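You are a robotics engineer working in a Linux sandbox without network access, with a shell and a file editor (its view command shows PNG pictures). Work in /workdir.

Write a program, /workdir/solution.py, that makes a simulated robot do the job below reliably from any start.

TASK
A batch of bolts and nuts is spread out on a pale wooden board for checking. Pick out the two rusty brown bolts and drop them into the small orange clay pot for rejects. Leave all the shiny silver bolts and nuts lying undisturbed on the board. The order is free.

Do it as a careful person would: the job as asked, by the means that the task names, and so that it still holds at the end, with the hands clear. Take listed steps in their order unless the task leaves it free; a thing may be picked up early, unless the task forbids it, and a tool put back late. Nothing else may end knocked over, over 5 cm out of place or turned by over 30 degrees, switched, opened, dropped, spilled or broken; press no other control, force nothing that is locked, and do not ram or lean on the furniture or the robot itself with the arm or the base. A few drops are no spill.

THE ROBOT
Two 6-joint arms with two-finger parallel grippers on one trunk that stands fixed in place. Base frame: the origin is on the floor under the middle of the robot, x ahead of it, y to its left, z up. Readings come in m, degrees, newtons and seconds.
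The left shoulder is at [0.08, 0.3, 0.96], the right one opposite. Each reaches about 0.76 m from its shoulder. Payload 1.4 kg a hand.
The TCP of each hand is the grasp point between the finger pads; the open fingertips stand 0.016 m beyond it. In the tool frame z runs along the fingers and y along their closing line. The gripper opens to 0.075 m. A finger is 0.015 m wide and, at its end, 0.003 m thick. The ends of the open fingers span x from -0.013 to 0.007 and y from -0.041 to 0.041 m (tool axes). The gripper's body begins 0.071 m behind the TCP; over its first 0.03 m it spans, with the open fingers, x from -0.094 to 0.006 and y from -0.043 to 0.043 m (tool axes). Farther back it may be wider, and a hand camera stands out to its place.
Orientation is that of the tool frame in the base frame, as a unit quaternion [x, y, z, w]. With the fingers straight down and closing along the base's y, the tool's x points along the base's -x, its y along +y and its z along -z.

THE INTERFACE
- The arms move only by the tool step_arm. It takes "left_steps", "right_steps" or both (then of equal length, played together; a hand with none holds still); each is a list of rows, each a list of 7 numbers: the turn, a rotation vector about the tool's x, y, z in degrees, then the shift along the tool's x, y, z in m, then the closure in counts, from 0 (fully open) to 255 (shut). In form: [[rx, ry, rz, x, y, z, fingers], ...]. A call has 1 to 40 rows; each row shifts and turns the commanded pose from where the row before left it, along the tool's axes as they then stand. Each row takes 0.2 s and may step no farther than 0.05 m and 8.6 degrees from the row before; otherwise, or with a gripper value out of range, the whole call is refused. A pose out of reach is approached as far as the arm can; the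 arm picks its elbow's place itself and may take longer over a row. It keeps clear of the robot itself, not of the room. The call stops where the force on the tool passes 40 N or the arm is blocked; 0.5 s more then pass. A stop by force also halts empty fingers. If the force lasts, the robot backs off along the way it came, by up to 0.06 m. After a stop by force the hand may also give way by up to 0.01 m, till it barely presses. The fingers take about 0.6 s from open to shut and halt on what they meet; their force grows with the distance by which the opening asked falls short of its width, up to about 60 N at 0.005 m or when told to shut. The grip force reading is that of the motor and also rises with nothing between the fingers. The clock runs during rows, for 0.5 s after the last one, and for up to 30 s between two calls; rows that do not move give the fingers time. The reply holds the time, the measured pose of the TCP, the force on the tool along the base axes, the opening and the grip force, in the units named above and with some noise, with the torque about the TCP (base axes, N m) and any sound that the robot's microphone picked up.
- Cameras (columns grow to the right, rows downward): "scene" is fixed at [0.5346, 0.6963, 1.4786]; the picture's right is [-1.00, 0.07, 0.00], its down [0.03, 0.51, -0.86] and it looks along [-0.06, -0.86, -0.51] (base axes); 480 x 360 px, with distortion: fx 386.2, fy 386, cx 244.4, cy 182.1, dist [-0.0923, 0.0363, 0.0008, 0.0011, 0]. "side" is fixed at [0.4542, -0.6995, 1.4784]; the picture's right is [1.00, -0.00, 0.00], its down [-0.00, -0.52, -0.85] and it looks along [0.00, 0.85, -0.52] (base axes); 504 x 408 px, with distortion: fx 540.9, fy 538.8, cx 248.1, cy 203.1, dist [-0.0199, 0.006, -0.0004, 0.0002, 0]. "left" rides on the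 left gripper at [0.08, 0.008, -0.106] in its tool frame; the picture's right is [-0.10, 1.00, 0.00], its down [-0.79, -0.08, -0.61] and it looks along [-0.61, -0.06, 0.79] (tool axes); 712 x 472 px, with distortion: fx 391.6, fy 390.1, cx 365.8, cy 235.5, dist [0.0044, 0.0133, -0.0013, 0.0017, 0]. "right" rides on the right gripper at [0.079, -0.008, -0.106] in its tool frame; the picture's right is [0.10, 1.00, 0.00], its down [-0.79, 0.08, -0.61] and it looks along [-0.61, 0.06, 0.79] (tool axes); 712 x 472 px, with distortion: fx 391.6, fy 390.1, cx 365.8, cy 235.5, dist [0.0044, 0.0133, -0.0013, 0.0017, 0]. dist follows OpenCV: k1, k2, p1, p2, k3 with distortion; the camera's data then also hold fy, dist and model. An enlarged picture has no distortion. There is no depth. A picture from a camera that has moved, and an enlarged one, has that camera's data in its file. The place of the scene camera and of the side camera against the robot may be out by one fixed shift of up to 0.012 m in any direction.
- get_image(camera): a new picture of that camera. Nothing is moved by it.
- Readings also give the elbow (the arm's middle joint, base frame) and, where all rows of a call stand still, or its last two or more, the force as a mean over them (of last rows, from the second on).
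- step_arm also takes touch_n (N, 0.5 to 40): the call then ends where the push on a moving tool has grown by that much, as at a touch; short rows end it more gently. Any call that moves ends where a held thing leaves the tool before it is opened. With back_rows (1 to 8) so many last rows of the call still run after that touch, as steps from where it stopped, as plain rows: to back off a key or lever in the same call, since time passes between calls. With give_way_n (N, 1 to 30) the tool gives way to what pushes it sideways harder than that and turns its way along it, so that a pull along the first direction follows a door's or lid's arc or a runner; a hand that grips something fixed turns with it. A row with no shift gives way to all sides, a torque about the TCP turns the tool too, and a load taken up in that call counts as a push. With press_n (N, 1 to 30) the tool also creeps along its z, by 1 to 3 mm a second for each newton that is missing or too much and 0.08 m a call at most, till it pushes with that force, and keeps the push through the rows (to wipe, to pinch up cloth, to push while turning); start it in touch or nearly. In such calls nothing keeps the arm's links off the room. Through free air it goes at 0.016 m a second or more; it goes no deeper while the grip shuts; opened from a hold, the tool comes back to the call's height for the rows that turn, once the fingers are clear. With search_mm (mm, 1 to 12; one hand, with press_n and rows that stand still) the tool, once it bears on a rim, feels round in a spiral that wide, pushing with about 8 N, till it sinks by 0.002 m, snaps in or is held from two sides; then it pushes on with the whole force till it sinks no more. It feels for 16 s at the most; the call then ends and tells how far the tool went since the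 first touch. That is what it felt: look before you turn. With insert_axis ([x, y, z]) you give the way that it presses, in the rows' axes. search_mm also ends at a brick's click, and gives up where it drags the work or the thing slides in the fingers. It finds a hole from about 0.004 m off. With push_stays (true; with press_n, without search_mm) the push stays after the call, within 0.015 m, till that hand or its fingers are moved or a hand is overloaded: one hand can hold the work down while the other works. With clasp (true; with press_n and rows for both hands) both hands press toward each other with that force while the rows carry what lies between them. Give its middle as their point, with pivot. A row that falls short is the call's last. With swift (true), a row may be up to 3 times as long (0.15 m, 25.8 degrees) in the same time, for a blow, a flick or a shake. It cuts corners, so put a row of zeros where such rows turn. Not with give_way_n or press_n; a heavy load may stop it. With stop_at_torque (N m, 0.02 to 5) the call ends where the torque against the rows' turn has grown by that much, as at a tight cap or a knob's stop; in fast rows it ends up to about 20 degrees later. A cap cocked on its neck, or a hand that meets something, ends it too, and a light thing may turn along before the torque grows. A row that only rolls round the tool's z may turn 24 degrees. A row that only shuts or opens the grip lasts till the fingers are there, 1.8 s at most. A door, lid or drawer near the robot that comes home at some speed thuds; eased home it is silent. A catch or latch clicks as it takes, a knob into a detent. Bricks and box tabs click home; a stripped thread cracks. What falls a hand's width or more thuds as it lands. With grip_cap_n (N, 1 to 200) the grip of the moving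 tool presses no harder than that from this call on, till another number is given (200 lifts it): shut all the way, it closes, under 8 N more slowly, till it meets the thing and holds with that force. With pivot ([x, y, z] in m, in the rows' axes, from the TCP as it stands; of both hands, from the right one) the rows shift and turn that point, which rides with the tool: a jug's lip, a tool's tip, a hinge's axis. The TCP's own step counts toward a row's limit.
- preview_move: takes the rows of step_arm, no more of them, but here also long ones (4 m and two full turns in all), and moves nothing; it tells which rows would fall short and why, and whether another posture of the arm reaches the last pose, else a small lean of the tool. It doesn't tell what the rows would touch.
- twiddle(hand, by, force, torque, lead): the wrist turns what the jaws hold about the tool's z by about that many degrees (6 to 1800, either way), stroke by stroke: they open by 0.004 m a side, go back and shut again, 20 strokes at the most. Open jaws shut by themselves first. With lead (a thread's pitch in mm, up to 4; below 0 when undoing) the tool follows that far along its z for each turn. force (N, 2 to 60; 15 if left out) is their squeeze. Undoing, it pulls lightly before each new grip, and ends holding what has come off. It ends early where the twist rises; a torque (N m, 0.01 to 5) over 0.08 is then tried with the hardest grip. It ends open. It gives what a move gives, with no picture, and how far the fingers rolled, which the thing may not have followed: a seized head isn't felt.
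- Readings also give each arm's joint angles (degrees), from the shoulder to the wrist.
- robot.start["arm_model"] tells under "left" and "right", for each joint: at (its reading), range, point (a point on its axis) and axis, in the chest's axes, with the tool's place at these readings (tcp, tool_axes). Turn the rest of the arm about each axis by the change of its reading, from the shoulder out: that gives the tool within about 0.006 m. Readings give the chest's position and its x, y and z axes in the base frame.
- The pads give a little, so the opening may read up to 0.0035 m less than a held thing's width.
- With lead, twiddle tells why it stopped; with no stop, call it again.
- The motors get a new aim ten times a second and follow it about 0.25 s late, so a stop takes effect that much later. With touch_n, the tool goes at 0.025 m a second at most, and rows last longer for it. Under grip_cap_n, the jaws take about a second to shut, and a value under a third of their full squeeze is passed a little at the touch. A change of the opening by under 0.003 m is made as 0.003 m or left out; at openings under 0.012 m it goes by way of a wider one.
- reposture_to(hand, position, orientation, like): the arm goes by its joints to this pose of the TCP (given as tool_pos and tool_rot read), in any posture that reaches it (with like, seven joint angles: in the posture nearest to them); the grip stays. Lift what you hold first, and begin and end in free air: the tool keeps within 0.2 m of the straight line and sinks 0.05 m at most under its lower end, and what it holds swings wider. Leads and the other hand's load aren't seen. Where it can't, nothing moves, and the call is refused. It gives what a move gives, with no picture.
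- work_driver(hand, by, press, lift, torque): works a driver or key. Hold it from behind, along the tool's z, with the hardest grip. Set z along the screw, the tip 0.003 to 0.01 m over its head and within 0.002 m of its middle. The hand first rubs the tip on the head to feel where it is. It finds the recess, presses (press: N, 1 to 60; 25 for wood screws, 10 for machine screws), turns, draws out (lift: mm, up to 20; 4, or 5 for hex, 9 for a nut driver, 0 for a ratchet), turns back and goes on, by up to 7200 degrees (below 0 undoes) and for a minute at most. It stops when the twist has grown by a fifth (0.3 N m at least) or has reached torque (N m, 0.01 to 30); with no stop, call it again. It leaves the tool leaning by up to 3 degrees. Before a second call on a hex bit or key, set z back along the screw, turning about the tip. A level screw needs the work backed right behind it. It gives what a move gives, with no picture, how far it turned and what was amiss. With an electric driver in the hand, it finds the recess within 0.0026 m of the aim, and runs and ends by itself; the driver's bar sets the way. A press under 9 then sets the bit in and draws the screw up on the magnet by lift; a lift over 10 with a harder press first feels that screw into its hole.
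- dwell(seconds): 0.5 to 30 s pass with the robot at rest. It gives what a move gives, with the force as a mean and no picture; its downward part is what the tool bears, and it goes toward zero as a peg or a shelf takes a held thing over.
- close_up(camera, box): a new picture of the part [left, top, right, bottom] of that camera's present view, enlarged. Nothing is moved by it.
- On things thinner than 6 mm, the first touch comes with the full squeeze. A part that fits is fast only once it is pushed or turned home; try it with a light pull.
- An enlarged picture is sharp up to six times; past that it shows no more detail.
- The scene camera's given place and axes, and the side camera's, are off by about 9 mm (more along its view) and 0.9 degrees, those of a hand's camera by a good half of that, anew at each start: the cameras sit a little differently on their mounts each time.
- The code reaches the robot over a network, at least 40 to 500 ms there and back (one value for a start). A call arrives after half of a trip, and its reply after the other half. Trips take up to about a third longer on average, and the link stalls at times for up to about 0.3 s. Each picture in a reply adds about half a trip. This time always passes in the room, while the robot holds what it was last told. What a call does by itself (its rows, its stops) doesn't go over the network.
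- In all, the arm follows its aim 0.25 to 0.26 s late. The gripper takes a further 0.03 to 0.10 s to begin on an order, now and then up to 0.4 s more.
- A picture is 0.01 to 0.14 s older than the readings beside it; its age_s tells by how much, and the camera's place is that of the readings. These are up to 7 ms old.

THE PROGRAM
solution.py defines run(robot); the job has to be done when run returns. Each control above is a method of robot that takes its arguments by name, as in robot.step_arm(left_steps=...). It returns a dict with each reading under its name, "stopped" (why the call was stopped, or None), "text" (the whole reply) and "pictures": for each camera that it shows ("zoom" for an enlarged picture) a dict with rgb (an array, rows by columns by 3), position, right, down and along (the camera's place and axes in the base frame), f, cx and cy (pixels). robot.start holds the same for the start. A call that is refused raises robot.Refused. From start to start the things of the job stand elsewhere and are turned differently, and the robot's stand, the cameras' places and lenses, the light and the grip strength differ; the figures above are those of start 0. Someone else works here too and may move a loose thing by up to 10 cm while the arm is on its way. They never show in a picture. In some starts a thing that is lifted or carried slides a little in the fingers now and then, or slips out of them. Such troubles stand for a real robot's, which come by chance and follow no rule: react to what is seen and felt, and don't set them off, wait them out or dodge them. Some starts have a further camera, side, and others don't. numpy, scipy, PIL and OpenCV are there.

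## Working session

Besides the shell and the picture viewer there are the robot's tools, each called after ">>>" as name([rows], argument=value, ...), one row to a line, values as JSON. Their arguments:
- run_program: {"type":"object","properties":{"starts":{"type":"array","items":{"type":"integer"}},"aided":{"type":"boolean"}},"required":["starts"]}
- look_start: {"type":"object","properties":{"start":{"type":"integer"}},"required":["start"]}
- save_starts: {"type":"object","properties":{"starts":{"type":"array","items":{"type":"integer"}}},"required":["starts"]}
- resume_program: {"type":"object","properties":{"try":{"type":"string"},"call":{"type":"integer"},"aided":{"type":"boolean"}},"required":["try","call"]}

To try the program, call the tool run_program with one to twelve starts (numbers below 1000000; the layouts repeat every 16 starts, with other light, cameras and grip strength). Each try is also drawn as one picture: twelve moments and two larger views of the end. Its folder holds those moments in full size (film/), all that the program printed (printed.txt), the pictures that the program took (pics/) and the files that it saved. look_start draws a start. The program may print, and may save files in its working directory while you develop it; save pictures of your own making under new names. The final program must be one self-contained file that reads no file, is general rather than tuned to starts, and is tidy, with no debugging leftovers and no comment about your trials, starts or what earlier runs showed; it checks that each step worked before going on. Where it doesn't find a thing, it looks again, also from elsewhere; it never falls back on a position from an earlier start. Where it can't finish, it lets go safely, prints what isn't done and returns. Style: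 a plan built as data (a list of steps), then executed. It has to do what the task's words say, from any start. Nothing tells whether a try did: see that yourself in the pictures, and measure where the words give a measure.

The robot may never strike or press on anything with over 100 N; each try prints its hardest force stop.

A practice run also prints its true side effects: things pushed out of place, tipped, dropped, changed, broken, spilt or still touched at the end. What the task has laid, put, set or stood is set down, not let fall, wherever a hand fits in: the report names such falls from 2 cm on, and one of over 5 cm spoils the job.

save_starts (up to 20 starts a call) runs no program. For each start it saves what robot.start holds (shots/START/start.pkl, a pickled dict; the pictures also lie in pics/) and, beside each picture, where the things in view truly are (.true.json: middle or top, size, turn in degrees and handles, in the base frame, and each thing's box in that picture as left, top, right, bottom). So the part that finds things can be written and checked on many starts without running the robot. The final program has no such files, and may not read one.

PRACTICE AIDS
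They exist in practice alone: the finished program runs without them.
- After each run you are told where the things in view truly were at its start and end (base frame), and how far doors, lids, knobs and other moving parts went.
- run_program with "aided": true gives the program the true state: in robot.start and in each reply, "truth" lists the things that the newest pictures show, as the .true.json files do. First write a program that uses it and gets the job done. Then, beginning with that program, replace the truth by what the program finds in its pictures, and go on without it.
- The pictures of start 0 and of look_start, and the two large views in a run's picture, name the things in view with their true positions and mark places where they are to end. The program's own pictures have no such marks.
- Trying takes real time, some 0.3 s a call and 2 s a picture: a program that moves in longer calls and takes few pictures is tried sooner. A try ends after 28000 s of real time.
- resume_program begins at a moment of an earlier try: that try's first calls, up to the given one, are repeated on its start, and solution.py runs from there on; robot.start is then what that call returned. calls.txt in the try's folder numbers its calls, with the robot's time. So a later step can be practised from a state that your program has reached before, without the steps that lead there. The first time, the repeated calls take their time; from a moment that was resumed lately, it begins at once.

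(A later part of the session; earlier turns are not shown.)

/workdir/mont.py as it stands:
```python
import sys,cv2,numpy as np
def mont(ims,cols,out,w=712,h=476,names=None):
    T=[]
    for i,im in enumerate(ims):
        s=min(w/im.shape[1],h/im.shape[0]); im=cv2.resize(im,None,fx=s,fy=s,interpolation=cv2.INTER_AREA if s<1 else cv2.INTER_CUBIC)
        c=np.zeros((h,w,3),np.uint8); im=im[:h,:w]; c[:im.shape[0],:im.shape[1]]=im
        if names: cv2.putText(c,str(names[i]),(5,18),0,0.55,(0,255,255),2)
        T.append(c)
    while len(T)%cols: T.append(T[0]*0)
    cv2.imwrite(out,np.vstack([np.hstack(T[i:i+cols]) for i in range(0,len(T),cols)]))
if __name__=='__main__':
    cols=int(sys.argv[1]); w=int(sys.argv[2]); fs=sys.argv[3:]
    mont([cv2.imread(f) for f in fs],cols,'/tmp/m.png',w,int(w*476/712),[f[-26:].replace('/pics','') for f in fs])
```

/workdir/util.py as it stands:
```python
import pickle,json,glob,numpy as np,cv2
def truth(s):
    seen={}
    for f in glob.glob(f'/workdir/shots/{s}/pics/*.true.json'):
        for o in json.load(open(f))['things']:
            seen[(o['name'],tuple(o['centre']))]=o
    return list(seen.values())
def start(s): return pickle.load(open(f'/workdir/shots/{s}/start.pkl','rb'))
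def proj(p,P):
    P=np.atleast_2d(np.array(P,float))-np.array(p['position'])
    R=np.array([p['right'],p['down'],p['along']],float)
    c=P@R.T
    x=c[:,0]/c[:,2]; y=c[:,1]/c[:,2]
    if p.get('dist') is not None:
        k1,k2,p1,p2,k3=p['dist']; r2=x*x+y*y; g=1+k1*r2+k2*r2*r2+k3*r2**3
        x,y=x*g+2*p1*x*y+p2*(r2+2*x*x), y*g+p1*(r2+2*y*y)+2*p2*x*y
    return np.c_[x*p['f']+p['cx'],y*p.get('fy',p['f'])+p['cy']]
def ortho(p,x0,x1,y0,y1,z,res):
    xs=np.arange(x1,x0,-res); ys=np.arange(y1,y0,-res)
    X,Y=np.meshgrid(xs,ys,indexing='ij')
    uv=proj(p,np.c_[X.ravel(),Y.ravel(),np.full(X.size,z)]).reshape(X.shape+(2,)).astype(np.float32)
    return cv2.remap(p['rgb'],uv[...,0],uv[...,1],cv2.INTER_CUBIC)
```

>>> run_program(starts=[0])

```text
start 0: the program ran to its end; ended at 54 s after 45 calls; force stops 0; side effects: none; picture: runs/004_start0/film.png
truly, at the start (base frame, m): scrap bolt middle [0.6, 0.155, 0.906], turned 0.0 degrees; clay pot middle [0.574, -0.202, 0.921], turned 37.0 degrees; scrap bolt middle [0.63, 0.075, 0.906], turned 0.0 degrees; hex bolt middle [0.594, 0.115, 0.905], turned 0.0 degrees; hex bolt middle [0.583, 0.195, 0.904], turned 0.0 degrees; hex bolt middle [0.627, 0.045, 0.905], turned -1.0 degrees; hex bolt middle [0.635, 0.132, 0.903], turned 0.0 degrees; hex bolt middle [0.636, 0.204, 0.903], turned 0.0 degrees; hex bolt middle [0.58, 0.034, 0.904], turned -3.0 degrees; hex nut middle [0.64, 0.155, 0.904], turned 0.0 degrees; hex nut middle [0.547, 0.075, 0.905], turned 0.0 degrees; sign board middle [0.59, 0.115, 0.889], turned 90.0 degrees; wood block middle [0.775, 0.2, 0.925], turned -85.0 degrees; yellow sponge middle [0.8, 0.425, 0.9]; battery pack middle [0.83, -0.35, 0.911], turned 8.0 degrees
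truly, at the end (base frame, m): scrap bolt middle [0.6, 0.155, 0.906], turned 0.0 degrees; clay pot middle [0.574, -0.202, 0.921], turned 37.0 degrees; scrap bolt middle [0.63, 0.075, 0.906], turned 0.0 degrees; hex bolt middle [0.594, 0.115, 0.905], turned 0.0 degrees; hex bolt middle [0.583, 0.195, 0.904], turned 0.0 degrees; hex bolt middle [0.627, 0.045, 0.905], turned -1.0 degrees; hex bolt middle [0.635, 0.132, 0.903], turned 0.0 degrees; hex bolt middle [0.636, 0.204, 0.903], turned 0.0 degrees; hex bolt middle [0.58, 0.034, 0.904], turned -3.0 degrees; hex nut middle [0.64, 0.155, 0.904], turned 0.0 degrees; hex nut middle [0.547, 0.075, 0.905], turned 0.0 degrees; sign board middle [0.59, 0.115, 0.889], turned 90.0 degrees; wood block middle [0.775, 0.2, 0.925], turned -85.0 degrees; wipes tub middle [0.83, 0.1, 0.975], turned -80.0 degrees; wipes tub cap middle [0.83, 0.1, 1.103], turned -80.0 degrees; paper towel roll middle [0.81, -0.035, 1.015], turned 0.0 degrees
```

```bash
cd /workdir; cat runs/004_start0/log.txt
```

```text
None n4 h0             1.4 z994.9 [-0.3 -1.8 -5.1] 0.9 11.1 [88.7, 61.1] -1.4  
None n8 h0             3.7 z1032.6 [-3.4  1.8  2.6] 0.5 28.3 [67.2, 38.4] -4.4  
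dwell                  5.4 z1032.9 [-3.3  1.5  2.9] 0.4 28.3 [67.2, 38.4] -2.1  
dwell                  7.1 z1032.9 [-3.3  1.5  2.9] 0.4 28.3 [67.2, 38.3] -1.6  
[0, 0, -30] n2 h0      8.4 z1003.8 [-0.5  0.4  3.8] 0.2 28.3 [74.0, 31.4] 2.4  
dwell                  10.1 z1003.3 [-0.5  0.5  3.3] 0.2 28.3 [74.1, 31.3] 2.0  
dwell                  11.9 z1002.9 [-0.5  0.5  2.9] 0.2 28.3 [74.1, 31.3] 2.1  
[0, 0, 0] n1 h0        12.8 z1002.9 [-0.5  0.5  2.9] 0.2 28.3 [74.1, 31.3] 1.5  
[0, 0, 0] n1 h2        14.1 z1002.8 [-0.6  0.5  2.8] 0.2 28.3 [74.1, 31.3] 1.6  
[0, 0, -7] n1 h2       15.3 z995.3 [-0.7  0.6  2.3] 0.4 28.3 [75.8, 29.7] 1.1  
[0, 0, -7] n1 h2       16.6 z988.5 [-0.6  0.9  2.5] 0.2 28.3 [77.4, 28.1] 1.9  
[0, 0, -7] n1 h2       17.9 z981.5 [-0.8  1.2  2.5] 0.2 28.3 [78.9, 26.5] 1.1  
[0, 0, -2] n1 h0       18.9 z981.7 [-0.2  0.4  4.7] -0.0 28.3 [79.0, 26.2] 0.8  
[0, 0, -2] n1 h0       19.8 z980.0 [-0.1  0.3  5. ] -0.1 28.3 [79.4, 25.7] 2.7  
[0, 0, -2] n1 h0       20.7 z977.2 [-1.   0.2  4.2] -0.0 28.3 [80.0, 25.2] 2.1  
[0, 0, -2] n1 h0       21.6 z975.1 [-0.8  0.4  4.1] -0.0 28.3 [80.5, 24.7] 1.4  
[0, 0, -2] n1 h0       22.5 z973.8 [-0.8  0.4  4.8] -0.0 28.3 [80.8, 24.4] 1.3  
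[0, 0, 3] n1 h0        23.4 z973.9 [-0.9  0.4  1.9] -0.0 28.3 [80.8, 24.4] 0.6  
[0, 0, 3] n1 h0        24.2 z973.6 [-1.3  1.2 -1.4] 0.2 28.4 [80.7, 24.7] -3.3  
[0, 0, 3] n1 h0        25.1 z975.4 [-1.9  0.7 -2.6] 0.4 28.3 [80.3, 25.3] -1.8  
[0, 0, 3] n1 h0        26.0 z978.1 [-1.2  0.7 -2.9] 0.4 28.3 [79.6, 25.8] -1.8  
[0, 0, 3] n1 h0        26.9 z981.9 [-0.7  0.3 -2.1] 0.2 28.3 [78.9, 26.5] -2.0  
[0, 0, 3] n1 h0        27.8 z985.4 [-0.7  0.6 -1.6] 0.4 28.3 [78.1, 27.4] -1.4  
[0, 0, 40] n2 h0       28.8 z1030.8 [-1.2  0.2  3.8] -0.2 28.4 [67.9, 37.1] -3.6  
[0, 0, -30] n2 h2      30.3 z997.8 [-1.3  0.4  0.8] 0.4 28.3 [75.1, 30.6] 2.0  
[0, 0, -7] n1 h2       31.6 z990.6 [-1.3  1.   0.6] 0.5 28.3 [76.7, 29.0] 1.2  
[0, 0, 0] n1 h2        32.9 z990.5 [-1.3  1.   0.5] 0.5 28.3 [76.7, 29.0] 1.3  
[0, 0, 40] n2 h0       34.0 z1030.5 [-1.8  1.2  0.5] -0.0 28.4 [67.8, 37.3] -3.3  
[0, 0, -30] n10 h0     36.6 z1003.1 [-0.4  0.2  3.1] 0.2 28.3 [74.0, 31.3] 1.7  
[0, 0, -7] n4 h0       38.1 z996.0 [-0.6 -0.1  3. ] 0.2 28.4 [75.6, 29.8] 1.9  
[0, 0, -3] n4 h0       39.6 z994.7 [ 0.  -0.4  4.7] 0.1 28.4 [76.0, 29.3] 1.8  
[0, 0, 0] n1 h2        40.9 z994.6 [ 0.  -0.4  4.6] 0.1 28.4 [76.0, 29.2] 1.4  
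[0, 0, 40] n2 h0       42.0 z1035.4 [-0.1  0.5  5.4] -0.4 28.6 [66.7, 37.8] -3.2  
T[0, 0, -30] n3 h0     43.8 z1002.3 [-0.9 -0.4  2.3] 0.5 28.5 [73.8, 31.6] 2.3  
T[0, 0, -7] n1 h0      44.8 z995.9 [-0.9 -0.3  2.9] 0.5 28.5 [75.2, 30.2] 1.3  
T[0, 0, -3] n1 h0      45.7 z992.8 [-0.5 -0.3  2.8] 0.4 28.5 [76.1, 29.3] 2.3  
[0, 0, 0] n1 h2        47.0 z992.6 [-0.5 -0.3  2.6] 0.4 28.5 [76.1, 29.3] 1.2  
[0, 2, 0] n1 h0        47.9 z990.7 [-0.3 -1.1  0.7] 0.5 28.5 [76.5, 29.0] 1.2  
[0, 2, 0] n1 h0        48.7 z989.6 [-0.3 -1.4 -0.4] 0.5 28.5 [76.7, 28.8] 2.1  
[0, 2, 0] n1 h0        49.6 z987.8 [-0.4 -1.  -2.2] 0.6 28.5 [77.0, 28.7] 0.8  
[0, 2, 0] n1 h0        50.5 z987.0 [-0.2 -0.9 -3. ] 0.7 28.5 [77.2, 28.6] 0.3  
[0, -2, 0] n1 h0       51.4 z986.9 [-0.6  0.1 -3.1] 0.7 28.4 [77.2, 28.6] 1.3  
[0, -2, 0] n1 h0       52.2 z986.8 [-0.7  0.6 -3.2] 0.7 28.5 [77.2, 28.6] 0.6  
[0, -2, 0] n1 h0       53.1 z986.7 [-0.9  1.6 -3.3] 0.7 28.5 [77.2, 28.6] -1.9  
[0, -2, 0] n1 h0       54.0 z986.8 [-1.4  2.5 -3.2] 0.7 28.5 [77.2, 28.6] -1.4  
```

```bash
cd /workdir; cat >> util.py <<'E'
import sys
from mont import mont
def logs(pat='runs/003_start*'):
    for d in sorted(glob.glob('/workdir/'+pat),key=lambda d:int(d.split('start')[-1])):
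        s=int(d.split('start')[-1]); L=pickle.load(open(d+'/log.pkl','rb'))
        yield s,L['log']
E
python3 -c "
from util import *
ims=[];names=[]
for s,L in logs():
    if s in (1,3,5,13):
        pick=[L[0],L[1],[e for e in L if e['tag']=='hover'][1],[e for e in L if e['tag']=='pot'][0]]
        for e in pick: ims.append(e['pic']['rgb'][::-1,::-1,::-1].copy()); names.append(f'{s} {e[\"h\"]} {e[\"tag\"]}')
mont(ims,4,'/tmp/m.png',500,332,names)
"
```

```text
(no output)
```

View /tmp/m.png

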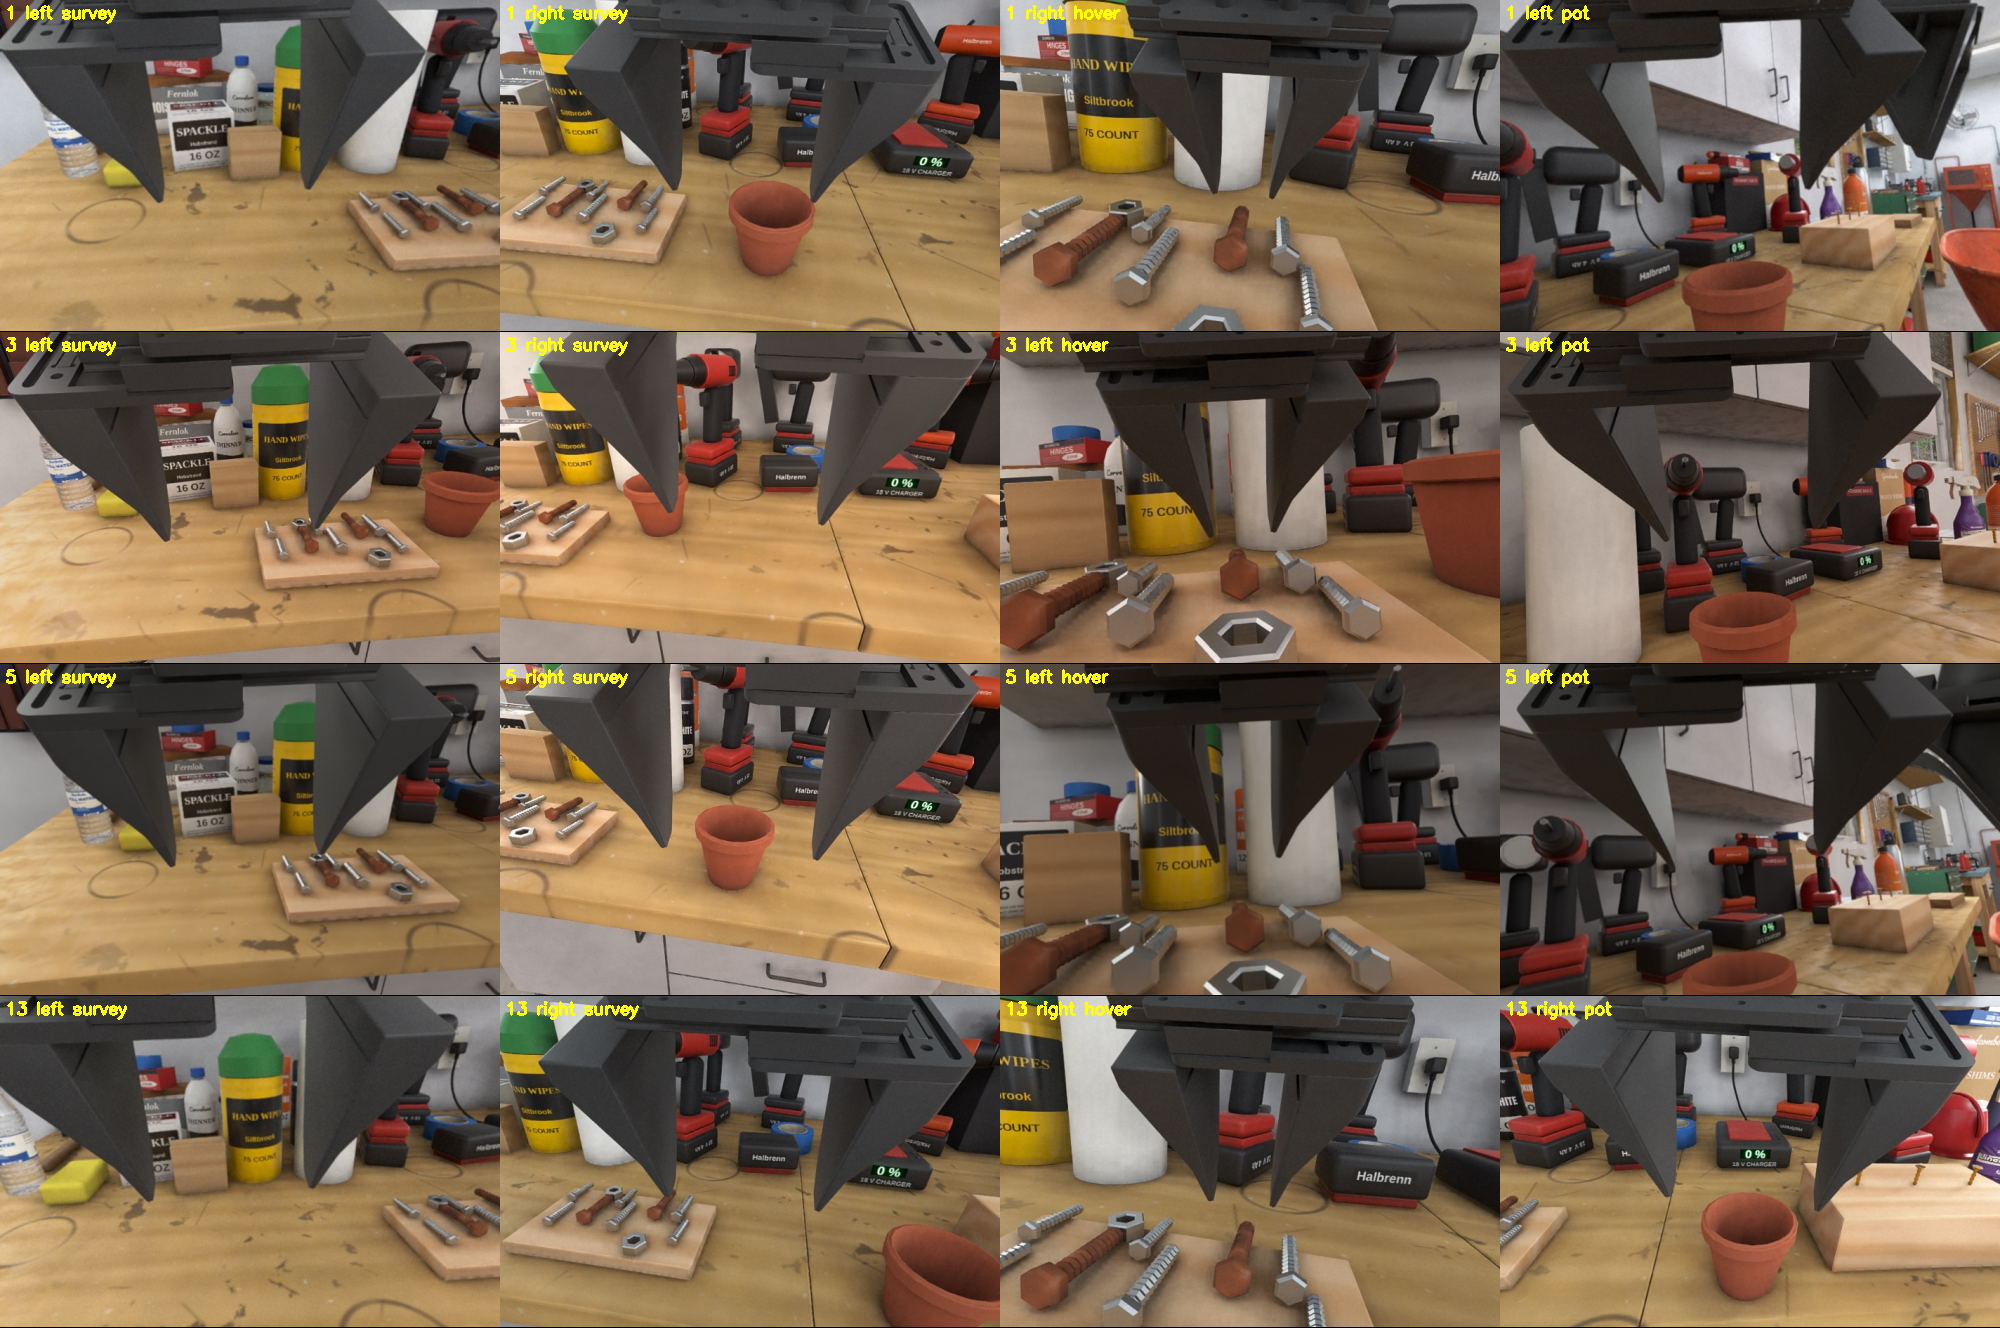

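```bash
cd /workdir; cat > dev_a.py <<'E'
from util import *
def box(c,sx,sy,z0,z1): return np.array([[c[0]+a*sx/2,c[1]+b*sy/2,z] for z in (z1,z0) for a,b in ((-1,-1),(-1,1),(1,1),(1,-1))])
def feats(rgb):
    f=cv2.GaussianBlur(rgb.astype(np.float32),(0,0),0.8)+4
    L=np.log(f); return L[...,0]-L[...,1],L[...,1]-L[...,2],L[...,0]
if __name__=='__main__':
  ims=[];names=[]
  for s,L in logs():
    T=truth(s); b=[o for o in T if o['name']=='sign board'][0]['centre']
    if s in (0,2,5,11):
        for e in [L[1 if b[1]<0 else 0],[e for e in L if e['tag']=='near'][1]]:
            p=e['pic']; im=p['rgb'][...,::-1].copy()
            uv=proj(p,box(b,.12,.22,.88,.898)); cv2.polylines(im,[np.int32(uv[:4])],True,(255,0,0),1)
            for o in T:
                if o['name'] in('scrap bolt','clay pot'): cv2.circle(im,tuple(np.int32(proj(p,o['centre'])[0])),3,(0,255,0),-1)
            a,g,l=feats(p['rgb'])
            A=cv2.applyColorMap(np.uint8(np.clip(a,0,1)*255),cv2.COLORMAP_TURBO)
            ims+= [im[299::-1,::-1].copy(),A[299::-1,::-1].copy()]; names+=[f'{s} {e["h"]} {e["tag"]}','']
  mont(ims,4,'/tmp/m.png',500,212,names)
E
python3 dev_a.py
```

```text
(no output)
```

View /tmp/m.png

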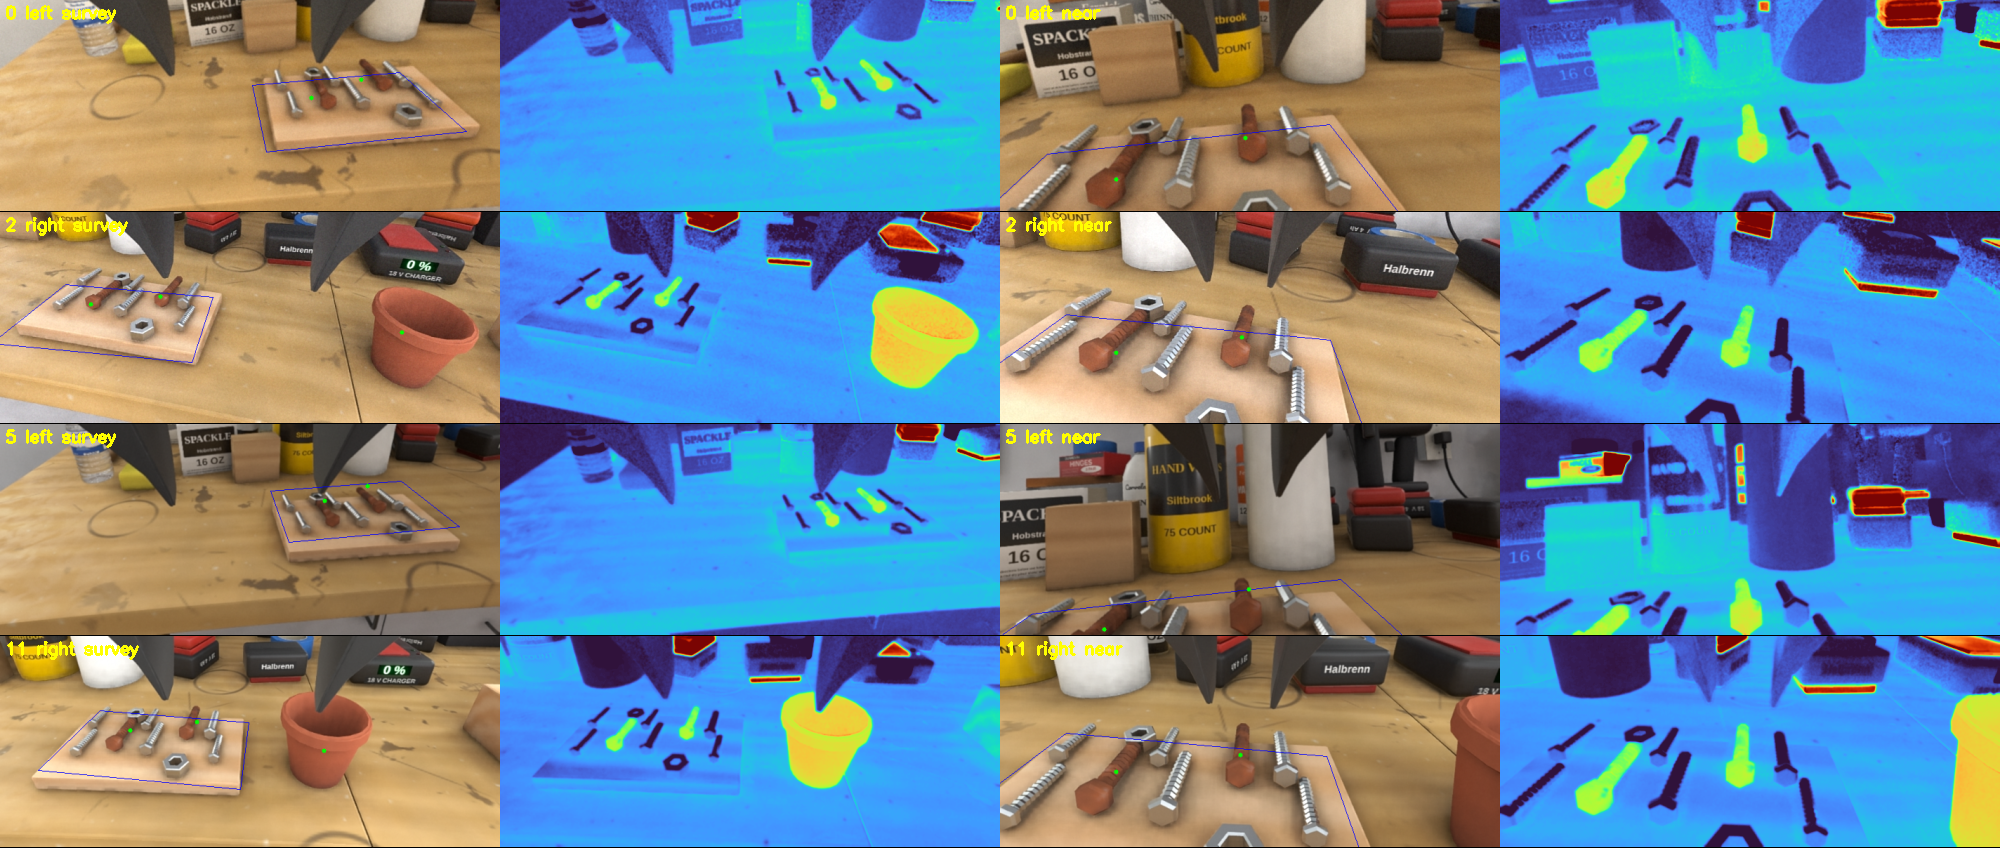

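```bash
cd /workdir; cat > dev_b.py <<'E'
from util import *
from dev_a import box
from scipy.optimize import least_squares
from scipy.spatial.transform import Rotation as Rot
from scipy.ndimage import map_coordinates
def ring(r,n,ph=0):
    a=ph+np.arange(n)*2*np.pi/n; return np.c_[r*np.cos(a),r*np.sin(a)]
def bolt(c,L,yaw=0,roll=0,dims=(0.0104,0.0075,0.006)):
    R=Rot.from_euler('ZYX',[yaw,4.8,roll],degrees=True).as_matrix()
    def prism(x0,x1,rg): return np.vstack([np.c_[np.full(len(rg),x),rg] for x in (x0,x1)])@R.T+c
    return [prism(-L/2,-L/2+dims[1],ring(dims[0],6,np.pi/2)),prism(-L/2,L/2,ring(dims[2],12))]
def pot(c,d=(0.030,0.041,0.045,0.016)):
    def r(rad,z): return np.c_[ring(rad,32),np.full(32,z)]+[c[0],c[1],0.88]
    return [np.r_[r(d[0],0),r(d[1],0.082-d[3])],np.r_[r(d[2],0.082-d[3]),r(d[2],0.082)]]
def sdf(pts,polys):
    out=[]
    for uv in polys:
        h=uv[cv2.convexHull(uv.astype(np.float32),returnPoints=False)[:,0]]
        e=np.roll(h,-1,0)-h; n=np.c_[e[:,1],-e[:,0]]; n/=np.linalg.norm(n,axis=1)[:,None]+1e-12
        out.append((pts@n.T-(h*n).sum(1)).max(1))
    return np.min(out,0)
def blobs(rgb):
    f=cv2.GaussianBlur(rgb.astype(np.float32),(0,0),0.7)+4; a=np.log(f[...,0]/f[...,1])
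    w=np.median(a[:150]); n,lab,st,_=cv2.connectedComponentsWithStats(np.uint8(a>w+0.2))
    out=[]
    for i in range(1,n):
        if st[i,4]<60: continue
        m=np.uint8(lab==i); lv=np.percentile(a[m>0],60); near=cv2.dilate(m,np.ones((5,5)))
        rg=(cv2.dilate(m,np.ones((13,13)))>0)&(cv2.dilate(m,np.ones((7,7)))==0); wl=np.percentile(a[rg],70)
        x,y,W,H=st[i,:4]; x0,y0=max(x-4,0),max(y-4,0); sl=np.s_[y0:y+H+4,x0:x+W+4]
        up=cv2.resize((a[sl]-(wl+0.4*(lv-wl)))*near[sl]-0.1*(1-near[sl]),None,fx=4,fy=4,interpolation=cv2.INTER_LINEAR)
        cs=cv2.findContours(np.uint8(up>0),cv2.RETR_EXTERNAL,cv2.CHAIN_APPROX_NONE)[0]
        if not cs: continue
        c=max(cs,key=len)[:,0]; c=(c[::max(1,len(c)//150)]+.5)/4-.5+[x0,y0]
        c=c[(c[:,0]>1.5)&(c[:,1]>1.5)&(c[:,0]<rgb.shape[1]-2.5)&(c[:,1]<rgb.shape[0]-2.5)]
        if len(c)>20: out.append((c,st[i,4]))
    return out
def moved(p,x):
    R=Rot.from_rotvec(x[:3]).as_matrix(); q=dict(p); q['position']=p['position']+x[3:6]
    for k in('right','down','along'): q[k]=R@p[k]
    return q
def truepose(p,T):
    b=[o for o in T if o['name']=='sign board'][0]['centre']
    models=[bolt(np.array(o['centre']),o['size'][0]-0.0005) for o in T if o['name']=='scrap bolt']+[pot([o for o in T if o['name']=='clay pot'][0]['centre'])]
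    B=blobs(p['rgb']); pairs=[]
    for m in models:
        P=np.vstack(m)
        if ((P-p['position'])@p['along']).min()<0.05: continue
        uv=proj(p,P); c=(uv.min(0)+uv.max(0))/2; sz=np.ptp(uv,axis=0)
        cost=[np.linalg.norm((k.min(0)+k.max(0))/2-c)+np.linalg.norm(np.ptp(k,axis=0)-sz) for k,_ in B]
        if cost and min(cost)<45 and 10<c[0]<700 and c[1]>10: pairs.append((B[int(np.argmin(cost))][0],m))
    if len(pairs)<2: return None
    f=cv2.GaussianBlur(p['rgb'].astype(np.float32),(0,0),1)+4; Lg=np.log(f); ch=Lg[...,2]
    C=box(b,.12,.22,.88,.898); E=[]
    def res(x):
        q=moved(p,x); r=[sdf(k,[proj(q,P) for P in m]) for k,m in pairs]
        for P,uv,n in E: r.append(((proj(q,P)-uv)*n).sum(1))
        return np.r_[np.concatenate(r),x[:3]/0.05,x[3:]/0.02]
    x=np.zeros(6)
    x=least_squares(res,x,x_scale=0.01,loss='soft_l1',f_scale=5).x
    x=least_squares(res,x,x_scale=0.01,loss='cauchy',f_scale=0.7).x
    for rad in (9,5,3,2):
        q=moved(p,x); E=[]
        for i,j in ((0,1),(1,2),(2,3),(3,0)):
            if i==3 or i==1:
                side=np.sign(C[i,1]-b[1])
                if (q['position'][1]-C[i,1])*side>0: continue
            if i==0: continue
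            P=C[i]+np.linspace(.03,.97,60)[:,None]*(C[j]-C[i]); P=P[(P-q['position'])@q['along']>0.03]
            uv=proj(q,P); t=uv[-1]-uv[0]; n=np.array([t[1],-t[0]])/np.linalg.norm(t)
            if n@(proj(q,[b[0]+.03,b[1],.898])[0]-uv[0])<0: n=-n
            ok=(uv[:,0]>10)&(uv[:,0]<700)&(uv[:,1]>10); P,uv=P[ok],uv[ok]
            if len(P)<3: continue
            o=np.arange(-rad,rad+.1,.25); S=uv[:,None]+o[None,:,None]*n
            g=np.gradient(map_coordinates(ch,[S[...,1],S[...,0]],order=3,prefilter=False),axis=1)
            E.append((P,uv+o[g.argmax(1)][:,None]*n,n))
        r=least_squares(res,x,x_scale=0.01,loss='cauchy',f_scale=0.7); x=r.x
    return x,np.median(np.abs(r.fun)),len(pairs)
if __name__=='__main__':
  out={}
  for s,L in logs():
    T=truth(s)
    for i,e in enumerate(L):
        r=truepose(e['pic'],T)
        if r is None: continue
        x,m,n=r; out[s,i]=x; p=e['pic']; h=e['h']; R=Rot.from_quat(e['read'][h+'_tool_rot']).as_matrix()
        arm=np.array(e['read'][h+'_tool_pos'])+R@[0,0,.016]-p['position']
        dt=x[3:]+Rot.from_rotvec(x[:3]).apply(arm)-arm
        if m<0.6: print(s,h[0],f"{e['tag']:7s}",n,'rot',np.round(np.degrees(x[:3]),1),'cam',np.round(x[3:]*1000).astype(int),'tip',np.round(dt*1000).astype(int),'%.2f'%m)
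  pickle.dump(out,open('true3.pkl','wb'))
E
time python3 dev_b.py
```

```text
0 l survey  2 rot [2.  0.6 3.2] cam [-14  -6   4] tip [-14   3   3] 0.52
0 l far     2 rot [1.5 0.1 2.5] cam [-8 -4 -2] tip [-8  3 -2] 0.53
0 l near    2 rot [1.4 0.1 2.4] cam [-8 -6 -3] tip [-8  1 -3] 0.53
0 l far     2 rot [ 1.6 -0.3  2.5] cam [-9 -2 -5] tip [-9  5 -4] 0.46
0 r potfar  3 rot [ 1.6 -1.1  1.1] cam [ 6  0 -9] tip [ 7  4 -6] 0.57
1 l survey  2 rot [-1.4 -0.2  1.3] cam [-19  -2  11] tip [-18  -1  11] 0.52
1 r survey  3 rot [0.3 1.8 1. ] cam [-15  -6   9] tip [-18  -4   5] 0.48
1 l far     2 rot [-1.4  0.1  0.4] cam [-7 -3 -3] tip [-7 -4 -3] 0.49
1 l near    2 rot [-1.2  0.3 -0.1] cam [-8 -3 -4] tip [-9 -4 -5] 0.57
1 l hover   2 rot [-1.1  0.1 -0.2] cam [-8 -3 -4] tip [-8 -4 -4] 0.53
1 r far     2 rot [-0.6  1.6  0.6] cam [-19  -8   6] tip [-21  -8   2] 0.44
1 r potfar  3 rot [0.6 2.2 1.2] cam [-13  -6  11] tip [-16  -3   6] 0.48
1 r pot     3 rot [0.5 1.7 1.2] cam [-15  -5   8] tip [-17  -2   5] 0.54
2 r survey  3 rot [-0.9  0.1  4.9] cam [ -5 -13   1] tip [-6 -3  1] 0.51
2 r far     2 rot [-1.8  0.5  4.7] cam [ -5 -12   0] tip [-7 -3 -1] 0.41
2 r near    2 rot [-2.7  0.7  4.8] cam [ -6 -11  -1] tip [-7 -2 -3] 0.48
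2 r hover   2 rot [-2.7  0.4  4.7] cam [ -5 -12  -1] tip [-6 -3 -2] 0.57
2 r far     2 rot [-1.3  0.5  4.6] cam [ -5 -11   1] tip [-6 -3  0] 0.46
3 l survey  3 rot [ 0.5 -1.2  2.3] cam [-10  -8   8] tip [-8 -3 10] 0.45
3 l far     3 rot [ 0.1 -1.2  1.9] cam [-4 -7  5] tip [-2 -3  7] 0.50
3 l near    2 rot [-0.5 -1.4  1.7] cam [-7 -7  2] tip [-6 -3  5] 0.53
3 l hover   2 rot [-0.3 -1.6  1.5] cam [-7 -7  1] tip [-6 -4  5] 0.54
3 l far     2 rot [-0.7 -1.8  1.3] cam [-7 -5  1] tip [-5 -3  6] 0.46
5 l survey  2 rot [ 0.  -2.7  1.9] cam [-19  -5   7] tip [-15  -1  13] 0.41
5 l far     2 rot [-1.3 -2.2  1.2] cam [-6 -1  1] tip [-4  0  6] 0.48
5 l near    2 rot [-1.3 -2.5  0.9] cam [-9 -1  0] tip [-7  0  6] 0.52
5 l hover   2 rot [-1.  -2.5  0.7] cam [-11  -2  -2] tip [-9 -1  5] 0.56
5 r potfar  2 rot [-2.8  3.8  1.8] cam [ 4 -5 -3] tip [ -2  -5 -12] 0.57
9 l survey  3 rot [ 0.8  1.5 -1.4] cam [ 0  3 -1] tip [-2  1 -4] 0.47
9 l far     2 rot [-0.   1.6 -1.4] cam [ 0  4 -2] tip [-3  1 -5] 0.53
9 l near    2 rot [ 0.4  1.9 -1.2] cam [ 0  3 -2] tip [-2  1 -6] 0.55
9 l far     2 rot [ 0.7  1.5 -1.6] cam [-4  5 -4] tip [-6  2 -8] 0.47
9 r potfar  3 rot [0.2 1.6 3.7] cam [ 9 -8 -2] tip [ 3 -1 -5] 0.59
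11 r survey  3 rot [ 1.4  0.  -2.5] cam [-3  2 -5] tip [-2 -2 -5] 0.52
11 r far     2 rot [ 0.9 -0.2 -2.6] cam [-3  2 -5] tip [-2 -2 -4] 0.48
11 r near    2 rot [ 1.3  0.  -2.3] cam [-3  5 -5] tip [-3  1 -5] 0.51
11 r hover   2 rot [ 1.3 -0.2 -2.3] cam [-3  4 -6] tip [-2  0 -5] 0.56
11 r far     2 rot [ 1.2 -0.2 -2.9] cam [-3  3 -5] tip [-3 -2 -4] 0.51
11 r potfar  3 rot [ 1.6 -0.4 -2.7] cam [-3  3 -7] tip [-3  0 -6] 0.49
13 r survey  2 rot [-0.9 -2.3  2.8] cam [-11  -3   6] tip [-9  2 11] 0.36
13 r far     2 rot [-0.7 -1.6  3.9] cam [-4 -6  4] tip [-3  2  7] 0.44
13 r near    2 rot [-1.3 -1.8  3.9] cam [-6 -6  4] tip [-6  3  8] 0.50
13 r hover   2 rot [-1.3 -1.8  3.8] cam [-5 -6  4] tip [-5  2  8] 0.51
13 r far     2 rot [-0.5 -2.   3.8] cam [-4 -5  5] tip [-2  3  9] 0.50
13 r near    2 rot [-1.3 -2.4  3.5] cam [-6 -5  2] tip [-5  3  8] 0.56
13 r potfar  2 rot [-0.9 -2.8  4.1] cam [-8 -8  0] tip [-3 -1  6] 0.48
real	0m13.122s
user	0m13.023s
sys	0m0.338s
```

```bash
cd /workdir; cat > dev_c.py <<'E'
from dev_b import *
X=pickle.load(open('true3.pkl','rb'))
ims=[];names=[]
def crop(p,c,r,models=()):
    k=500/(2*r); M=np.array([[k,0,-k*(c[0]-r)],[0,k,-k*(c[1]-r*.66)]])
    im=cv2.warpAffine(p['rgb'][...,::-1].copy(),M,(500,330),flags=cv2.INTER_CUBIC)
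    for m in models:
        uv=proj(p,m)@M[:,:2].T+M[:,2]; cv2.polylines(im,[cv2.convexHull(np.int32(uv))],True,(0,255,0),1)
    return im[::-1,::-1].copy()
for s,L in logs():
    T=truth(s)
    for i,e in enumerate(L):
        if (s,e['tag']) in((2,'near'),(11,'hover')) and (s,i) in X:
            p=moved(e['pic'],X[s,i]); o=min([o for o in T if o['name']=='scrap bolt'],key=lambda o:abs(proj(p,o['centre'])[0,0]-356))
            ims.append(crop(p,proj(p,o['centre'])[0]-[0,10],80,bolt(np.array(o['centre']),o['size'][0]-.0005)));names.append(f'{s}')
        if (s,e['tag'],e['h']) in((11,'potfar','right'),(1,'pot','right')):
            p=moved(e['pic'],X[s,i]); o=[o for o in T if o['name']=='clay pot'][0]
            ims.append(crop(p,proj(p,o['centre'])[0],130,pot(o['centre'])));names.append(f'{s}')
        if s in(0,) and e['tag']=='survey':
            p=e['pic']; h=e['h']; R=Rot.from_quat(e['read'][h+'_tool_rot']).as_matrix()
            for sg in(1,-1):
                t=np.array(e['read'][h+'_tool_pos'])+R@[0,sg*.0375,.016]
                ims.append(crop(p,proj(p,t)[0]+[0,15],55,[np.array([t,t+.0003,t-[.0003,0,0]])]));names.append(h)
mont(ims,4,'/tmp/m.png',500,330,names)
E
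python3 dev_c.py; python3 -c "
from util import *
for s,L in logs():
    print(s,[(e['tag'][:4],e['read'][e['h']+'_joint angles'][3],e['read'][e['h']+'_joint angles'][4]) for e in L if e['tag'] in('far','hover','potfar')])
" | head -4
```

```text
0 [('far', 50.0, 72.6), ('hove', 32.7, 66.6), ('far', 14.7, 86.8), ('hove', 35.3, 52.2), ('potf', 16.7, 74.6), ('potf', 71.3, 72.8)]
1 [('far', 16.3, 83.6), ('hove', 33.3, 50.7), ('far', 18.5, 84.4), ('hove', 23.5, 60.0), ('potf', 17.3, 64.1), ('potf', 78.3, 71.5)]
2 [('far', 18.0, 87.1), ('hove', 33.3, 56.4), ('far', 21.1, 85.5), ('hove', 25.7, 63.1), ('potf', 66.1, 74.1)]
3 [('far', 15.2, 86.6), ('hove', 29.9, 55.8), ('far', 18.2, 72.3), ('hove', 34.6, 39.3), ('potf', 19.0, 68.7), ('potf', 15.1, 86.8)]
```

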